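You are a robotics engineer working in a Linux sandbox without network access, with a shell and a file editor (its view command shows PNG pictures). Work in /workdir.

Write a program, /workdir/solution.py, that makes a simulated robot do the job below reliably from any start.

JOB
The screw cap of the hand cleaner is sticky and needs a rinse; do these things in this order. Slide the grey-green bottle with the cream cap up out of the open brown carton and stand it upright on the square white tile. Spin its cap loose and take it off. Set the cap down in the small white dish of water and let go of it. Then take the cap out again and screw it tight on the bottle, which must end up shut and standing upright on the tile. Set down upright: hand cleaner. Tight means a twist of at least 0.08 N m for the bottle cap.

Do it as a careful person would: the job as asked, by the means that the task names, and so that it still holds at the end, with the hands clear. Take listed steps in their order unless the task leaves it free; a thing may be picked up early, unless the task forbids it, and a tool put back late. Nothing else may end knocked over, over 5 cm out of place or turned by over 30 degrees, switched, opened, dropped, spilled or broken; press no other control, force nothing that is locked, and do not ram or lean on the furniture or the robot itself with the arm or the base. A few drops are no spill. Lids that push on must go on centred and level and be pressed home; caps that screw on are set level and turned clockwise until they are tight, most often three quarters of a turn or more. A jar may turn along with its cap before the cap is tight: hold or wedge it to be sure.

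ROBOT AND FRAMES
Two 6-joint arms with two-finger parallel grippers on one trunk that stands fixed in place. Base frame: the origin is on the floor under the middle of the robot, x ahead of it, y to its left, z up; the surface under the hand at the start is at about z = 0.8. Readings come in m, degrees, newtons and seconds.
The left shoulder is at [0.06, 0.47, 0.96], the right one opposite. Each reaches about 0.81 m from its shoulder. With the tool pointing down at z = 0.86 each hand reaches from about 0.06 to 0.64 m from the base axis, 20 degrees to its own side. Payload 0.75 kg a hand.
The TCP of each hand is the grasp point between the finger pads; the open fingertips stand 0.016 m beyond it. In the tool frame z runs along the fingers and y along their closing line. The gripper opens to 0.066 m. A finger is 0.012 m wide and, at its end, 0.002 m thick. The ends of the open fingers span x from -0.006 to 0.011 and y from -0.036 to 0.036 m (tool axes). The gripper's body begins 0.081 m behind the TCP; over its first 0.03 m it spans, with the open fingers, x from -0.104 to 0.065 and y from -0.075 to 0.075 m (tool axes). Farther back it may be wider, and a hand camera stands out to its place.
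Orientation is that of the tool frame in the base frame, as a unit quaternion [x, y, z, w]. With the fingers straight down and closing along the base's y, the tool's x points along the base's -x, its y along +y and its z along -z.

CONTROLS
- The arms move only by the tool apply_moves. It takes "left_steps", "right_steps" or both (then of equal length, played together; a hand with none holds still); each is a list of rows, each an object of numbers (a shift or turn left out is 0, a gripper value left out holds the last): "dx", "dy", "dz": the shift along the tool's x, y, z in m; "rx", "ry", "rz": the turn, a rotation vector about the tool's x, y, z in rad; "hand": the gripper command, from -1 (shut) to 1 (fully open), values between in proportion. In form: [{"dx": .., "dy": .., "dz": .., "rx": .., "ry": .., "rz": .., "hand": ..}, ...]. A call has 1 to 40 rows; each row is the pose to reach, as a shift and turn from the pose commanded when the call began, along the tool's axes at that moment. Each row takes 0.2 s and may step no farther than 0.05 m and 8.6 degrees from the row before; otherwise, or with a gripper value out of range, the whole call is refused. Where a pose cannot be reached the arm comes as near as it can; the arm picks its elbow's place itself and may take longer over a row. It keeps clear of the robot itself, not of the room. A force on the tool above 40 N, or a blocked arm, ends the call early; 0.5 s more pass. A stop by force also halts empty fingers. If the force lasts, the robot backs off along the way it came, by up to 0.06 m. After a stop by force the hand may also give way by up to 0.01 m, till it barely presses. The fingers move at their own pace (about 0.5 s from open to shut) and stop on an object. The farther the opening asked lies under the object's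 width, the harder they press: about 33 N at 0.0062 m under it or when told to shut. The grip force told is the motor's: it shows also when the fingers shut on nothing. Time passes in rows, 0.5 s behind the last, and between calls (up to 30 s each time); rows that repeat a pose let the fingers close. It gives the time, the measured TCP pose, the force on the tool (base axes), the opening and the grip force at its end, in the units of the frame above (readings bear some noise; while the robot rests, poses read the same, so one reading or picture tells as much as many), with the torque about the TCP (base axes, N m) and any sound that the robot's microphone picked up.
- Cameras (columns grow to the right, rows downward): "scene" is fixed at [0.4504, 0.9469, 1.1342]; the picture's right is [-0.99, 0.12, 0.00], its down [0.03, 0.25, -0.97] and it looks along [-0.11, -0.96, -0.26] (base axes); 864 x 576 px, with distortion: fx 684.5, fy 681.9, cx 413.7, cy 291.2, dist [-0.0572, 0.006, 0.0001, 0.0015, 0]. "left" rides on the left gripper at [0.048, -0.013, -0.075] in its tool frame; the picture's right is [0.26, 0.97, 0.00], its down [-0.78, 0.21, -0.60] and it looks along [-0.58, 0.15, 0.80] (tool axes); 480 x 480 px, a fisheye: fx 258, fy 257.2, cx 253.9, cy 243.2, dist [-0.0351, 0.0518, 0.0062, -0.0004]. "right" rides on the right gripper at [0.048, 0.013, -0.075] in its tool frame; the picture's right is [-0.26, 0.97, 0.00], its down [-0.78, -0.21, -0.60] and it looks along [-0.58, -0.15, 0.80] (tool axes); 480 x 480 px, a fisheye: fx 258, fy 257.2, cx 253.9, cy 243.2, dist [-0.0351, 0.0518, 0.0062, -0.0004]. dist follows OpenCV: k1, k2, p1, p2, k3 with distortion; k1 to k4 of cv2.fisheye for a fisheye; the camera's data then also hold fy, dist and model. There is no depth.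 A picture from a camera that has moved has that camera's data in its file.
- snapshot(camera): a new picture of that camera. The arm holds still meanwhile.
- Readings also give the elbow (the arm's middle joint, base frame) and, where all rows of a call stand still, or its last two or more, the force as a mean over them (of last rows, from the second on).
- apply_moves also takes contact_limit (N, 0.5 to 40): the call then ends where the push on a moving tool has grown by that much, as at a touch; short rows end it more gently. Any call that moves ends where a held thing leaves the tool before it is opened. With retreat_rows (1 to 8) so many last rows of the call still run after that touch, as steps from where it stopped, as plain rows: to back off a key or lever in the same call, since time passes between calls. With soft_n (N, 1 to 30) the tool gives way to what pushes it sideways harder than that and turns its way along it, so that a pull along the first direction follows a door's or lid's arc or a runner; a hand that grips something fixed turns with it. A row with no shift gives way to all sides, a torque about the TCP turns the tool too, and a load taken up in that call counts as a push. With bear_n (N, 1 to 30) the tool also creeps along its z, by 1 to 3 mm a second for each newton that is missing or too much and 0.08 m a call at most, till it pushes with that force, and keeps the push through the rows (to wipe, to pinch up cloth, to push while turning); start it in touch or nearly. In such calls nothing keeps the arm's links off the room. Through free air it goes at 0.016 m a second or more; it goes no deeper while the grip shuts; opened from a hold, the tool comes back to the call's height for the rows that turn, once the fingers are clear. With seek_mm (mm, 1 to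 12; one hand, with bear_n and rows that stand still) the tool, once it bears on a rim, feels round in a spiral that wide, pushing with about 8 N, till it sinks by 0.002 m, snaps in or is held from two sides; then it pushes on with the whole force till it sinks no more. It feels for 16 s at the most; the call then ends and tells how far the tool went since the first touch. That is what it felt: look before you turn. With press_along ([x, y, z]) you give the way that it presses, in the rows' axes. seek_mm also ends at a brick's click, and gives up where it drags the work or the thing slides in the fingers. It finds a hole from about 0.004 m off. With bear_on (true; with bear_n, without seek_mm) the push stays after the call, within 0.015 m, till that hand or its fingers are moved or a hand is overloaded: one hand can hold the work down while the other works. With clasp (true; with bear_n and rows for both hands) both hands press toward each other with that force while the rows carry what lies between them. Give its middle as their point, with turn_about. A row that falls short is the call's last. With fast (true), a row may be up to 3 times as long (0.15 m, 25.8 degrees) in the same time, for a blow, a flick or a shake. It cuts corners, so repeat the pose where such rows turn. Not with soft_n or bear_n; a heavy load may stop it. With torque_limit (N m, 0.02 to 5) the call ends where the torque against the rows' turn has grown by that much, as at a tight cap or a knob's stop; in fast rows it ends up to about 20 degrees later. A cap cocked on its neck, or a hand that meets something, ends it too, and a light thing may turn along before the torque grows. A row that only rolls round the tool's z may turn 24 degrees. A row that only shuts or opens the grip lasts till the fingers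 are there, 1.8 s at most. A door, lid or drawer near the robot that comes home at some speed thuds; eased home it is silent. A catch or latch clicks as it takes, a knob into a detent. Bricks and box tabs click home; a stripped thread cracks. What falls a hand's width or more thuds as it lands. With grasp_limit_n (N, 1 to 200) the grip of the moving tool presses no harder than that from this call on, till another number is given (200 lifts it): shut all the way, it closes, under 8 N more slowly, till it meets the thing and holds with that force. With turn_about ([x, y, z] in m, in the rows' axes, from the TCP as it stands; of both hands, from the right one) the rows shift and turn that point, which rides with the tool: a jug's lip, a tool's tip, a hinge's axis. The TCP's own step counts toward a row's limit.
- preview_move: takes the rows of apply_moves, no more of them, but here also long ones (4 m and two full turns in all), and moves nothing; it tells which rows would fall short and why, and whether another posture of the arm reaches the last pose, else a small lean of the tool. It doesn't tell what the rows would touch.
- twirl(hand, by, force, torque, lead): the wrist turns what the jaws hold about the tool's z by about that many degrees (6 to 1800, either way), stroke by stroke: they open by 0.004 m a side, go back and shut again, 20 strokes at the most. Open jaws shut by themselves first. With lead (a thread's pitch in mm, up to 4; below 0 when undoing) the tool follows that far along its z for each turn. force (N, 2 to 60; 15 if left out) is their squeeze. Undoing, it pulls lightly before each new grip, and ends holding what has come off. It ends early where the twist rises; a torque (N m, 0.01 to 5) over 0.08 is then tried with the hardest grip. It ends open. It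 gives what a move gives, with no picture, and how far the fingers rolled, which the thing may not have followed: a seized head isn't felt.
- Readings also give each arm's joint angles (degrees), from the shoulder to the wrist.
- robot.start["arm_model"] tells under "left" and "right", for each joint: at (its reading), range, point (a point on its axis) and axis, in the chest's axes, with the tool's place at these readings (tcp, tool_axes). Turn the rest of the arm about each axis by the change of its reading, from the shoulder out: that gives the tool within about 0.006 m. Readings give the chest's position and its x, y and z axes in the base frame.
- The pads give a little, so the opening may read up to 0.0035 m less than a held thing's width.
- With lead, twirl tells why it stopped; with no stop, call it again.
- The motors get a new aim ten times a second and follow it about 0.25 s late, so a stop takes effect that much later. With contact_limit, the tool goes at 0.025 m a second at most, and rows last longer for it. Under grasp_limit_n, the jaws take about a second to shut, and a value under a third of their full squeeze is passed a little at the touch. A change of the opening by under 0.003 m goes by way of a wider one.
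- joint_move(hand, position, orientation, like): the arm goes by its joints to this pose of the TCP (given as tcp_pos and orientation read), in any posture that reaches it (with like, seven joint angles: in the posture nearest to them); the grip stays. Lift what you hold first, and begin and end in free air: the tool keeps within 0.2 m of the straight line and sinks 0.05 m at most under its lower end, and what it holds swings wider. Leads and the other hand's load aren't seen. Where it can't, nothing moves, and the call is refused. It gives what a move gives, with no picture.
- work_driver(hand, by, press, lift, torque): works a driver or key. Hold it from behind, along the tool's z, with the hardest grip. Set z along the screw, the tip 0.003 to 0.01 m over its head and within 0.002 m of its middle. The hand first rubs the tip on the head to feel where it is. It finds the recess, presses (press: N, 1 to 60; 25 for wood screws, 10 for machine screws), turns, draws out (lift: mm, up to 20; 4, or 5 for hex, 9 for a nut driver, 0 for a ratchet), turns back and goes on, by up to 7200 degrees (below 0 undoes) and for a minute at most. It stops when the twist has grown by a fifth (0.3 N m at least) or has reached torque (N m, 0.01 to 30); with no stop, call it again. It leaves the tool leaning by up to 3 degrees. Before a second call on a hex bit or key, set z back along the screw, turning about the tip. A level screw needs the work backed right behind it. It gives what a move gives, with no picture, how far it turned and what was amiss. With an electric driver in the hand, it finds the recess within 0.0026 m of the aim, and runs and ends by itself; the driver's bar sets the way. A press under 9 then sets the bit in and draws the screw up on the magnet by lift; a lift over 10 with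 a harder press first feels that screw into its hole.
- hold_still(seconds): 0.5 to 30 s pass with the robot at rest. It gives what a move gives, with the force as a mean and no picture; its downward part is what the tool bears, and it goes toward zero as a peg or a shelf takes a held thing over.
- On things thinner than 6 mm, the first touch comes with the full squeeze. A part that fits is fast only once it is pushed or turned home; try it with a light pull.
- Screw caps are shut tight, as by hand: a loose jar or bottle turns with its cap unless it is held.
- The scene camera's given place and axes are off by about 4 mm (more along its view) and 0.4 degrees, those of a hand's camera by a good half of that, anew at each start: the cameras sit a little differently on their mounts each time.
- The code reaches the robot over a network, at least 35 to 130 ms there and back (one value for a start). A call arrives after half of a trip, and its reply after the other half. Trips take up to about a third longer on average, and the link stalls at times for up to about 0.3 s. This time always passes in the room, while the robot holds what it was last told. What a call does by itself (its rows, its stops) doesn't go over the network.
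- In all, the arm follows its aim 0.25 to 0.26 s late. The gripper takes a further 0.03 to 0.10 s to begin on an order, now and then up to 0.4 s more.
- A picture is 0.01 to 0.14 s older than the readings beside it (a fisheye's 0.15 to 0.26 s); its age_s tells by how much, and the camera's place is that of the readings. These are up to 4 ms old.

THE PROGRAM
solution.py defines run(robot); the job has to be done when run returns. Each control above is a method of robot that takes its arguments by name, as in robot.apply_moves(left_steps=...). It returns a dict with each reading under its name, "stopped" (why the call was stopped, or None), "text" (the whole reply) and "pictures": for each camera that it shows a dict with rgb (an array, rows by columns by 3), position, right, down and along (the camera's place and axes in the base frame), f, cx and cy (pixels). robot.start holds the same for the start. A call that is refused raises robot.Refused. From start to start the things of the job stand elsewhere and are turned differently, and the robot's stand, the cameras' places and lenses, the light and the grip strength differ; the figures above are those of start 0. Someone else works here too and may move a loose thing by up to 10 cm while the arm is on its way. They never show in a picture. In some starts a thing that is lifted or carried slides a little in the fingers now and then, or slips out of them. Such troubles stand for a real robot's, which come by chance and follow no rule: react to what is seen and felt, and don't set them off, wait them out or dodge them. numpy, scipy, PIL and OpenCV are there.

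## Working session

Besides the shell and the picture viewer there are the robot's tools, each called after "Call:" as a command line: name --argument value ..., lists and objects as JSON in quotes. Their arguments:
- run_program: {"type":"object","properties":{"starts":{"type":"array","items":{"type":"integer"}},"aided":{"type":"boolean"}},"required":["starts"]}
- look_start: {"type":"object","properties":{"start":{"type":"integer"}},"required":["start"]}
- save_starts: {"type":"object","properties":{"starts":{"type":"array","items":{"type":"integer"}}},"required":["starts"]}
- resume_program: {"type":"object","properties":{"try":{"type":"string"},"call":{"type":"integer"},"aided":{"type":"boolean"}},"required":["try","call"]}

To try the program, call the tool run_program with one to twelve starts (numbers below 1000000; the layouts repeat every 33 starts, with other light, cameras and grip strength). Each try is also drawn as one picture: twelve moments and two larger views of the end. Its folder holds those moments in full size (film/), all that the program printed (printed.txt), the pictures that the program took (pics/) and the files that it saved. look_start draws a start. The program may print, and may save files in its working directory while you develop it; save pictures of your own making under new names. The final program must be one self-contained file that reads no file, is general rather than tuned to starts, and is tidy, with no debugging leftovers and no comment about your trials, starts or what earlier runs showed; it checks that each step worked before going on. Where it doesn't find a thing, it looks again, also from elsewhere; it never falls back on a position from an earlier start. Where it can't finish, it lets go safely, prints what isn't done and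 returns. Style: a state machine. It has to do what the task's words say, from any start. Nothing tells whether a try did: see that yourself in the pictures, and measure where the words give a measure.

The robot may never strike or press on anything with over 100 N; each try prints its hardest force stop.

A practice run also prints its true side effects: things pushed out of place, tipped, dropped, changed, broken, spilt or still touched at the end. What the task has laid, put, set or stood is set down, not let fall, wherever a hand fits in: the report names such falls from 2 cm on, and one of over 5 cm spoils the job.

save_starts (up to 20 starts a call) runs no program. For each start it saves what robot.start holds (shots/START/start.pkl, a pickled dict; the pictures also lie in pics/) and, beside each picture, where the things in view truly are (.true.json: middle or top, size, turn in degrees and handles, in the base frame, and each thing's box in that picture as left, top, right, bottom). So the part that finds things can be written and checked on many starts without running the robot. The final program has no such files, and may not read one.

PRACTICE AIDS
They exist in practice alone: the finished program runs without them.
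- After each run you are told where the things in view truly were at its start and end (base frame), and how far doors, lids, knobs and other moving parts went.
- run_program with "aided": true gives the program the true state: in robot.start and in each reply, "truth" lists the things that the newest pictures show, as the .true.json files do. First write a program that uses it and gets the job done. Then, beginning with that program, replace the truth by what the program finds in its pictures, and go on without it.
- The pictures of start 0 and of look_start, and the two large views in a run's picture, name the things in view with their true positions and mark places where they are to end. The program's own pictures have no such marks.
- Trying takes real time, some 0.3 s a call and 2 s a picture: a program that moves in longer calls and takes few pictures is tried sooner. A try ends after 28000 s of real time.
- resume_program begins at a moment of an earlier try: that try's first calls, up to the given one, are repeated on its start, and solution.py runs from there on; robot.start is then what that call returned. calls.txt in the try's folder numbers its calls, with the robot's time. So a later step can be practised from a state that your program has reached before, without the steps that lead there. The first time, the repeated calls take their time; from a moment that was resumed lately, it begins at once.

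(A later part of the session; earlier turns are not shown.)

Call:
run_program --starts '[62022,62023,62024,62025,62026,62027,62028,62029,62030,62031,62032]'

```text
start 62022: the program ran to its end; ended at 411 s after 235 calls; force stops 0; side effects: none; picture: runs/052_start62022/film.png
truly, at the start (base frame, m): hand cleaner bottle middle [0.495, -0.062, 0.869], turned 66.0 degrees; baking tile top [0.484, 0.129, 0.805], turned 86.0 degrees; bottle cap middle [0.495, -0.062, 0.936], turned 66.0 degrees; mixing dish top [0.404, 0.281, 0.804], turned 8.0 degrees; open carton middle [0.5, -0.07, 0.842], turned 90.0 degrees; mixing dish middle [0.404, 0.281, 0.813], turned 8.0 degrees; baking tile middle [0.484, 0.129, 0.803], turned 86.0 degrees; top left small parts cabinet drawer middle [0.65, 0.43, 1.048], slid to 0.0 (shut 0.0, open 0.125); second left small parts cabinet drawer middle [0.65, 0.43, 0.975], slid to 0.0 (shut 0.0, open 0.125)
truly, at the end (base frame, m): hand cleaner bottle middle [0.468, 0.137, 0.871], turned -109.0 degrees; baking tile top [0.484, 0.129, 0.805], turned 86.0 degrees; bottle cap middle [0.468, 0.137, 0.938], turned -65.0 degrees; mixing dish top [0.404, 0.281, 0.804], turned 8.0 degrees; top left small parts cabinet drawer middle [0.65, 0.43, 1.048], slid to 0.0 (shut 0.0, open 0.125); mixing dish middle [0.404, 0.281, 0.813], turned 8.0 degrees; second left small parts cabinet drawer middle [0.65, 0.43, 0.975], slid to 0.0 (shut 0.0, open 0.125); marbled clay charm middle [0.649, 0.43, 0.96], turned 180.0 degrees; open carton middle [0.5, -0.07, 0.842], turned 90.0 degrees; third left small parts cabinet drawer middle [0.65, 0.43, 0.902], slid to 0.0 (shut 0.0, open 0.125); marbled clay charm middle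 [0.649, 0.43, 0.887], turned 140.0 degrees; baking tile middle [0.484, 0.129, 0.803], turned 86.0 degrees
truly, parts that move: top left small parts cabinet drawer slides from 0 (shut) to 125 (open) mm: 0 at the start, 0 to 0 on the way, 0 at the end; second left small parts cabinet drawer slides from 0 (shut) to 125 (open) mm: 0 at the start, 0 to 0 on the way, 0 at the end; third left small parts cabinet drawer slides from 0 (shut) to 125 (open) mm: 0 at the start, 0 to 0 on the way, 0 at the end
The cap is rinsed and tight, and the bottle stands on the tile.

start 62023: the program ran to its end; ended at 469 s after 278 calls; force stops 0; side effects: none; picture: runs/052_start62023/film.png
truly, at the start (base frame, m): hand cleaner bottle middle [0.495, -0.062, 0.869], turned 66.0 degrees; baking tile top [0.54, 0.121, 0.805], turned 117.0 degrees; bottle cap middle [0.495, -0.062, 0.936], turned 66.0 degrees; mixing dish top [0.531, 0.298, 0.804], turned 162.0 degrees; open carton middle [0.5, -0.07, 0.842], turned 90.0 degrees; baking tile middle [0.54, 0.121, 0.803], turned 117.0 degrees; mixing dish middle [0.531, 0.298, 0.813], turned 162.0 degrees
truly, at the end (base frame, m): hand cleaner bottle middle [0.539, 0.124, 0.871], turned -42.0 degrees; baking tile top [0.54, 0.121, 0.805], turned 117.0 degrees; bottle cap middle [0.539, 0.124, 0.938], turned 75.0 degrees; mixing dish top [0.532, 0.298, 0.804], turned 162.0 degrees; top left small parts cabinet drawer middle [0.65, 0.43, 1.048], slid to 0.0 (shut 0.0, open 0.125); second left small parts cabinet drawer middle [0.65, 0.43, 0.975], slid to 0.0 (shut 0.0, open 0.125); marbled clay charm middle [0.649, 0.43, 0.96], turned 180.0 degrees; mixing dish middle [0.532, 0.298, 0.813],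 turned 162.0 degrees; open carton middle [0.5, -0.07, 0.842], turned 90.0 degrees; third left small parts cabinet drawer middle [0.65, 0.43, 0.902], slid to 0.0 (shut 0.0, open 0.125); marbled clay charm middle [0.649, 0.43, 0.887], turned 140.0 degrees
truly, parts that move: top left small parts cabinet drawer slides from 0 (shut) to 125 (open) mm: 0 at the start, 0 to 0 on the way, 0 at the end; second left small parts cabinet drawer slides from 0 (shut) to 125 (open) mm: 0 at the start, 0 to 0 on the way, 0 at the end; third left small parts cabinet drawer slides from 0 (shut) to 125 (open) mm: 0 at the start, 0 to 0 on the way, 0 at the end; bottom left small parts cabinet drawer slides from 0 (shut) to 125 (open) mm: 0 at the start, 0 to 0 on the way, 0 at the end
The cap is rinsed and tight, and the bottle stands on the tile.

start 62024: the program ran to its end; ended at 416 s after 229 calls; force stops 0; side effects: none; picture: runs/052_start62024/film.png
truly, at the start (base frame, m): hand cleaner bottle middle [0.495, -0.062, 0.869], turned 66.0 degrees; baking tile top [0.367, 0.13, 0.805], turned -16.0 degrees; bottle cap middle [0.495, -0.062, 0.936], turned 66.0 degrees; mixing dish top [0.476, 0.313, 0.804], turned 122.0 degrees; baking tile middle [0.367, 0.13, 0.803], turned -16.0 degrees; open carton middle [0.5, -0.07, 0.842], turned 90.0 degrees; mixing dish middle [0.476, 0.313, 0.813], turned 122.0 degrees
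truly, at the end (base frame, m): hand cleaner bottle middle [0.361, 0.117, 0.871], turned -59.0 degrees; baking tile top [0.367, 0.13, 0.805], turned -16.0 degrees; bottle cap middle [0.361, 0.117, 0.938], turned 49.0 degrees; mixing dish top [0.476, 0.313, 0.804], turned 123.0 degrees; mixing dish middle [0.476, 0.313, 0.813], turned 123.0 degrees; baking tile middle [0.367, 0.13, 0.803], turned -16.0 degrees; open carton middle [0.5, -0.07, 0.842], turned 90.0 degrees
The cap is rinsed and tight, and the bottle stands on the tile.

start 62025: the program ran to its end; ended at 449 s after 263 calls; force stops 0; side effects: none; picture: runs/052_start62025/film.png
truly, at the start (base frame, m): hand cleaner bottle middle [0.495, -0.112, 0.869], turned 66.0 degrees; baking tile top [0.498, 0.053, 0.805], turned -179.0 degrees; bottle cap middle [0.495, -0.112, 0.936], turned 66.0 degrees; mixing dish top [0.48, 0.219, 0.804], turned 14.0 degrees; baking tile middle [0.498, 0.053, 0.803], turned -179.0 degrees; mixing dish middle [0.48, 0.219, 0.813], turned 14.0 degrees; open carton middle [0.5, -0.12, 0.842], turned 90.0 degrees
truly, at the end (base frame, m): hand cleaner bottle middle [0.495, 0.054, 0.871], turned -46.0 degrees; baking tile top [0.498, 0.053, 0.805], turned -179.0 degrees; bottle cap middle [0.495, 0.054, 0.938], turned -2.0 degrees; mixing dish top [0.48, 0.219, 0.804], turned 14.0 degrees; mixing dish middle [0.48, 0.219, 0.813], turned 14.0 degrees; open carton middle [0.5, -0.12, 0.842], turned 90.0 degrees
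truly, parts that move: bottom left small parts cabinet drawer slides from 0 (shut) to 125 (open) mm: 0 at the start, 0 to 0 on the way, 0 at the end
The cap is rinsed and tight, and the bottle stands on the tile.

start 62026: the program ran to its end; ended at 607 s after 329 calls; force stops 0; side effects: none; picture: runs/052_start62026/film.png
truly, at the start (base frame, m): hand cleaner bottle middle [0.495, -0.062, 0.869], turned 66.0 degrees; baking tile top [0.494, 0.103, 0.805], turned 171.0 degrees; bottle cap middle [0.495, -0.062, 0.936], turned 66.0 degrees; mixing dish top [0.495, 0.41, 0.804], turned 8.0 degrees; baking tile middle [0.494, 0.103, 0.803], turned 171.0 degrees; open carton middle [0.5, -0.07, 0.842], turned 90.0 degrees; mixing dish middle [0.495, 0.41, 0.813], turned 8.0 degrees; top left small parts cabinet drawer middle [0.65, 0.43, 1.048], slid to 0.0 (shut 0.0, open 0.125); second left small parts cabinet drawer middle [0.65, 0.43, 0.975], slid to 0.0 (shut 0.0, open 0.125)
truly, at the end (base frame, m): hand cleaner bottle middle [0.471, 0.14, 0.871], turned 96.0 degrees; baking tile top [0.494, 0.103, 0.805], turned 171.0 degrees; bottle cap middle [0.644, 0.19, 0.807], turned -176.0 degrees; mixing dish top [0.495, 0.41, 0.804], turned 8.0 degrees; mixing dish middle [0.495, 0.41, 0.813], turned 8.0 degrees; top left small parts cabinet drawer middle [0.65, 0.43, 1.048], slid to 0.0 (shut 0.0, open 0.125); second left small parts cabinet drawer middle [0.65, 0.43, 0.975], slid to 0.0 (shut 0.0, open 0.125); third left small parts cabinet drawer middle [0.65, 0.43, 0.902], slid to 0.0 (shut 0.0, open 0.125); second second small parts cabinet drawer middle [0.65, 0.527, 0.975], slid to 0.0 (shut 0.0, open 0.125); third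 second small parts cabinet drawer middle [0.65, 0.527, 0.902], slid to 0.0 (shut 0.0, open 0.125); open carton middle [0.5, -0.07, 0.842], turned 90.0 degrees; bottom left small parts cabinet drawer middle [0.65, 0.43, 0.829], slid to 0.0 (shut 0.0, open 0.125); baking tile middle [0.494, 0.103, 0.803], turned 171.0 degrees; bottom second small parts cabinet drawer middle [0.65, 0.527, 0.829], slid to 0.0 (shut 0.0, open 0.125)
truly, parts that move: top left small parts cabinet drawer slides from 0 (shut) to 125 (open) mm: 0 at the start, 0 to 0 on the way, 0 at the end; second left small parts cabinet drawer slides from 0 (shut) to 125 (open) mm: 0 at the start, 0 to 0 on the way, 0 at the end; second second small parts cabinet drawer slides from 0 (shut) to 125 (open) mm: 0 at the start, 0 to 0 on the way, 0 at the end; third left small parts cabinet drawer slides from 0 (shut) to 125 (open) mm: 0 at the start, 0 to 0 on the way, 0 at the end; third second small parts cabinet drawer slides from 0 (shut) to 125 (open) mm: 0 at the start, 0 to 0 on the way, 0 at the end; bottom left small parts cabinet drawer slides from 0 (shut) to 125 (open) mm: 0 at the start, 0 to 0 on the way, 0 at the end; bottom second small parts cabinet drawer slides from 0 (shut) to 125 (open) mm: 0 at the start, 0 to 0 on the way, 0 at the end
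Setback: the cap did not come off.
Setback: cannot find the cap.
Setback: cannot find the cap.
Setback: cannot find the cap.
Setback: cannot find the cap.
Setback: cannot find the cap.
Setback: cannot find the cap.
Setback: cannot find the cap.
Setback: cannot find the cap.
Setback: cannot find the cap.
Setback: cannot find the cap.
Setback: cannot find the cap.
Setback: cannot find the cap.
Not done: rinsing the cap, shutting the bottle.

start 62027: the program ran to its end; ended at 545 s after 320 calls; force stops 0; side effects: none; picture: runs/052_start62027/film.png
truly, at the start (base frame, m): hand cleaner bottle middle [0.495, -0.062, 0.869], turned 66.0 degrees; baking tile top [0.465, 0.123, 0.805], turned -87.0 degrees; bottle cap middle [0.495, -0.062, 0.936], turned 66.0 degrees; mixing dish top [0.465, 0.415, 0.804], turned 44.0 degrees; open carton middle [0.5, -0.07, 0.842], turned 90.0 degrees; baking tile middle [0.465, 0.123, 0.803], turned -87.0 degrees; mixing dish middle [0.465, 0.415, 0.813], turned 44.0 degrees
truly, at the end (base frame, m): hand cleaner bottle middle [0.467, 0.125, 0.871], turned -161.0 degrees; baking tile top [0.465, 0.123, 0.805], turned -87.0 degrees; bottle cap middle [0.467, 0.125, 0.938], turned -97.0 degrees; mixing dish top [0.465, 0.416, 0.804], turned 43.0 degrees; mixing dish middle [0.465, 0.416, 0.813], turned 43.0 degrees; open carton middle [0.5, -0.07, 0.842], turned 90.0 degrees; baking tile middle [0.465, 0.123, 0.803], turned -87.0 degrees
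The cap is rinsed and tight, and the bottle stands on the tile.

start 62028: the program ran to its end; ended at 541 s after 326 calls; force stops 0; side effects: none; picture: runs/052_start62028/film.png
truly, at the start (base frame, m): hand cleaner bottle middle [0.545, -0.062, 0.869], turned 66.0 degrees; baking tile top [0.576, 0.106, 0.805], turned 176.0 degrees; bottle cap middle [0.545, -0.062, 0.936], turned 66.0 degrees; mixing dish top [0.407, 0.275, 0.804], turned 93.0 degrees; mixing dish middle [0.407, 0.275, 0.813], turned 93.0 degrees; baking tile middle [0.576, 0.106, 0.803], turned 176.0 degrees; open carton middle [0.55, -0.07, 0.842], turned 90.0 degrees
truly, at the end (base frame, m): hand cleaner bottle middle [0.572, 0.107, 0.871], turned -52.0 degrees; baking tile top [0.576, 0.106, 0.805], turned 176.0 degrees; bottle cap middle [0.572, 0.107, 0.938], turned 46.0 degrees; mixing dish top [0.404, 0.275, 0.804], turned 94.0 degrees; mixing dish middle [0.404, 0.275, 0.813], turned 94.0 degrees; top left small parts cabinet drawer middle [0.7, 0.43, 1.048], slid to 0.0 (shut 0.0, open 0.125); open carton middle [0.55, -0.07, 0.842], turned 90.0 degrees; second left small parts cabinet drawer middle [0.7, 0.43, 0.975], slid to 0.0 (shut 0.0, open 0.125)
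truly, parts that move: top left small parts cabinet drawer slides from 0 (shut) to 125 (open) mm: 0 at the start, 0 to 0 on the way, 0 at the end; second left small parts cabinet drawer slides from 0 (shut) to 125 (open) mm: 0 at the start, 0 to 0 on the way, 0 at the end; third left small parts cabinet drawer slides from 0 (shut) to 125 (open) mm: 0 at the start, 0 to 0 on the way, 0 at the end
The cap is rinsed and tight, and the bottle stands on the tile.

start 62029: the program ran to its end; ended at 452 s after 251 calls; force stops 0; side effects: none; picture: runs/052_start62029/film.png
truly, at the start (base frame, m): hand cleaner bottle middle [0.545, -0.112, 0.869], turned 66.0 degrees; baking tile top [0.485, 0.046, 0.805], turned 175.0 degrees; bottle cap middle [0.545, -0.112, 0.936], turned 66.0 degrees; mixing dish top [0.595, 0.235, 0.804], turned -114.0 degrees; open carton middle [0.55, -0.12, 0.842], turned 90.0 degrees; baking tile middle [0.485, 0.046, 0.803], turned 175.0 degrees; mixing dish middle [0.595, 0.235, 0.813], turned -114.0 degrees
truly, at the end (base frame, m): hand cleaner bottle middle [0.484, 0.044, 0.871], turned -62.0 degrees; baking tile top [0.485, 0.046, 0.805], turned 175.0 degrees; bottle cap middle [0.484, 0.044, 0.938], turned -22.0 degrees; mixing dish top [0.595, 0.234, 0.804], turned -114.0 degrees; open carton middle [0.55, -0.12, 0.842], turned 90.0 degrees; mixing dish middle [0.595, 0.234, 0.813], turned -114.0 degrees
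The cap is rinsed and tight, and the bottle stands on the tile.

start 62030: the program ran to its end; ended at 422 s after 250 calls; force stops 0; side effects: none; picture: runs/052_start62030/film.png
truly, at the start (base frame, m): hand cleaner bottle middle [0.545, -0.062, 0.869], turned 66.0 degrees; baking tile top [0.503, 0.116, 0.805], turned -103.0 degrees; bottle cap middle [0.545, -0.062, 0.936], turned 66.0 degrees; mixing dish top [0.508, 0.254, 0.804], turned 0.0 degrees; baking tile middle [0.503, 0.116, 0.803], turned -103.0 degrees; open carton middle [0.55, -0.07, 0.842], turned 90.0 degrees; mixing dish middle [0.508, 0.254, 0.813], turned 0.0 degrees
truly, at the end (base frame, m): hand cleaner bottle middle [0.469, 0.123, 0.871], turned -52.0 degrees; baking tile top [0.503, 0.116, 0.805], turned -103.0 degrees; bottle cap middle [0.469, 0.123, 0.938], turned 56.0 degrees; mixing dish top [0.506, 0.253, 0.804], turned 2.0 degrees; mixing dish middle [0.506, 0.253, 0.813], turned 2.0 degrees; open carton middle [0.55, -0.07, 0.842], turned 90.0 degrees
The cap is rinsed and tight, and the bottle stands on the tile.

start 62031: the program ran to its end; ended at 489 s after 297 calls; force stops 0; side effects: none; picture: runs/052_start62031/film.png
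truly, at the start (base frame, m): hand cleaner bottle middle [0.495, -0.062, 0.869], turned 66.0 degrees; baking tile top [0.516, 0.171, 0.805], turned -6.0 degrees; bottle cap middle [0.495, -0.062, 0.936], turned 66.0 degrees; mixing dish top [0.423, 0.373, 0.804], turned 50.0 degrees; open carton middle [0.5, -0.07, 0.842], turned 90.0 degrees; baking tile middle [0.516, 0.171, 0.803], turned -6.0 degrees; mixing dish middle [0.423, 0.373, 0.813], turned 50.0 degrees; top left small parts cabinet drawer middle [0.65, 0.43, 1.048], slid to 0.0 (shut 0.0, open 0.125); second left small parts cabinet drawer middle [0.65, 0.43, 0.975], slid to 0.0 (shut 0.0, open 0.125); third left small parts cabinet drawer middle [0.65, 0.43, 0.902], slid to 0.0 (shut 0.0, open 0.125); clay mould pack middle [0.724, -0.192, 0.824], turned -43.0 degrees
truly, at the end (base frame, m): hand cleaner bottle middle [0.518, 0.175, 0.871], turned -6.0 degrees; baking tile top [0.516, 0.171, 0.805], turned -6.0 degrees; bottle cap middle [0.518, 0.175, 0.938], turned 40.0 degrees; mixing dish top [0.424, 0.377, 0.804], turned 49.0 degrees; top left small parts cabinet drawer middle [0.65, 0.43, 1.048], slid to 0.0 (shut 0.0, open 0.125); mixing dish middle [0.424, 0.377, 0.813], turned 49.0 degrees; second left small parts cabinet drawer middle [0.65, 0.43, 0.975], slid to 0.0 (shut 0.0, open 0.125); open carton middle [0.5, -0.07, 0.842], turned 90.0 degrees; third left small parts cabinet drawer middle [0.65, 0.43, 0.902], slid to 0.0 (shut 0.0, open 0.125); baking tile middle [0.516, 0.171, 0.803], turned -6.0 degrees
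truly, parts that move: top left small parts cabinet drawer slides from 0 (shut) to 125 (open) mm: 0 at the start, 0 to 0 on the way, 0 at the end; second left small parts cabinet drawer slides from 0 (shut) to 125 (open) mm: 0 at the start, 0 to 0 on the way, 0 at the end; third left small parts cabinet drawer slides from 0 (shut) to 125 (open) mm: 0 at the start, 0 to 0 on the way, 0 at the end; bottom left small parts cabinet drawer slides from 0 (shut) to 125 (open) mm: 0 at the start, 0 to 0 on the way, 0 at the end
The cap is rinsed and tight, and the bottle stands on the tile.

start 62032: the program ran to its end; ended at 479 s after 279 calls; force stops 0; side effects: none; picture: runs/052_start62032/film.png
truly, at the start (base frame, m): hand cleaner bottle middle [0.495, -0.012, 0.869], turned 66.0 degrees; baking tile top [0.403, 0.193, 0.805], turned 179.0 degrees; bottle cap middle [0.495, -0.012, 0.936], turned 66.0 degrees; mixing dish top [0.521, 0.344, 0.804], turned 76.0 degrees; baking tile middle [0.403, 0.193, 0.803], turned 179.0 degrees; mixing dish middle [0.521, 0.344, 0.813], turned 76.0 degrees; open carton middle [0.5, -0.02, 0.842], turned 90.0 degrees; top left small parts cabinet drawer middle [0.65, 0.48, 1.048], slid to 0.0 (shut 0.0, open 0.125); second left small parts cabinet drawer middle [0.65, 0.48, 0.975], slid to 0.0 (shut 0.0, open 0.125); marbled clay charm middle [0.649, 0.48, 0.96], turned 180.0 degrees; third left small parts cabinet drawer middle [0.65, 0.48, 0.902], slid to 0.0 (shut 0.0, open 0.125); marbled clay charm middle [0.649, 0.48, 0.887], turned 140.0 degrees
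truly, at the end (base frame, m): hand cleaner bottle middle [0.408, 0.197, 0.871], turned 78.0 degrees; baking tile top [0.403, 0.193, 0.805], turned 178.0 degrees; bottle cap middle [0.408, 0.197, 0.938], turned -147.0 degrees; mixing dish top [0.521, 0.344, 0.804], turned 77.0 degrees; top left small parts cabinet drawer middle [0.65, 0.48, 1.048], slid to 0.0 (shut 0.0, open 0.125); baking tile middle [0.403, 0.193, 0.803], turned 178.0 degrees; mixing dish middle [0.521, 0.344, 0.813], turned 77.0 degrees; second left small parts cabinet drawer middle [0.65, 0.48, 0.975], slid to 0.0 (shut 0.0, open 0.125); marbled clay charm middle [0.649, 0.48, 0.96], turned 180.0 degrees; open carton middle [0.5, -0.02, 0.842], turned 90.0 degrees; third left small parts cabinet drawer middle [0.65, 0.48, 0.902], slid to 0.0 (shut 0.0, open 0.125); marbled clay charm middle [0.649, 0.48, 0.887], turned 140.0 degrees
truly, parts that move: top left small parts cabinet drawer slides from 0 (shut) to 125 (open) mm: 0 at the start, 0 to 0 on the way, 0 at the end; second left small parts cabinet drawer slides from 0 (shut) to 125 (open) mm: 0 at the start, 0 to 0 on the way, 0 at the end; third left small parts cabinet drawer slides from 0 (shut) to 125 (open) mm: 0 at the start, 0 to 0 on the way, 0 at the end
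The cap is rinsed and tight, and the bottle stands on the tile.
```

```bash
cd /workdir/dev; ls; ls ../runs | tail -15; cat ../runs/052_start62026/printed.txt | head -60; wc -l ../solution.py; cmp ../solution.py final_v11.py && echo same
```

```text
a2.py
a3.py
a4.py
arm.py
bak10
bak9
base.py
build.sh
calls.py
common.py
dipoff.py
e1.py
e2.py
e3.py
e4.py
e5.py
e6.py
e7.py
ed.py
eq.py
exp1.txt
exp2.txt
exp3.txt
feas.py
final_v10.py
final_v11.py
final_v9.py
hard.py
kin.py
mk_drop.sh
mk_resume.sh
old_p2_arm_v4.py
old_p3_job_v1.py
old_p3_job_v2.py
old_p3_job_v3.py
old_p3_job_v4.py
old_p3_job_v5.py
old_p3_job_v6.py
old_p3_job_v7.py
old_p3_job_v8.py
p0_head.py
p1_vision.py
p2_arm.py
p3_job.py
p9_dev.py
plot.py
pv.py
rolls.py
rv.py
seat.py
shapes.py
sm.sh
st.sh
t1.py
t10.py
t11.py
t12.py
t13.py
t14.py
t15.py
t16.py
t17.py
t18.py
t19.py
t2.py
t20.py
t21.py
t22.py
t23.py
t24.py
t25.py
t26.py
t27.py
t28.py
t29.py
t3.py
t30.py
t31.py
t32.py
t33.py
t34.py
t35.py
t36.py
t37.py
t38.py
t39.py
t4.py
t40.py
t41.py
t42.py
t43.py
t5.py
t6.py
t7.py
t8.py
t9.py
undo.py
util.py
v1.py
v2.py
v3.py
v4.py
v5.py
v6.py
vision.py
vt.py
walk.py
049_start7
050_start62011
050_start62017
051_start62011
052_start62022
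052_start62023
052_start62024
052_start62025
052_start62026
052_start62027
052_start62028
052_start62029
052_start62030
052_start62031
052_start62032
Setback: the cap did not come off.
Setback: cannot find the cap.
Setback: cannot find the cap.
Setback: cannot find the cap.
Setback: cannot find the cap.
Setback: cannot find the cap.
Setback: cannot find the cap.
Setback: cannot find the cap.
Setback: cannot find the cap.
Setback: cannot find the cap.
Setback: cannot find the cap.
Setback: cannot find the cap.
Setback: cannot find the cap.
Not done: rinsing the cap, shutting the bottle.
1257 ../solution.py
same
```

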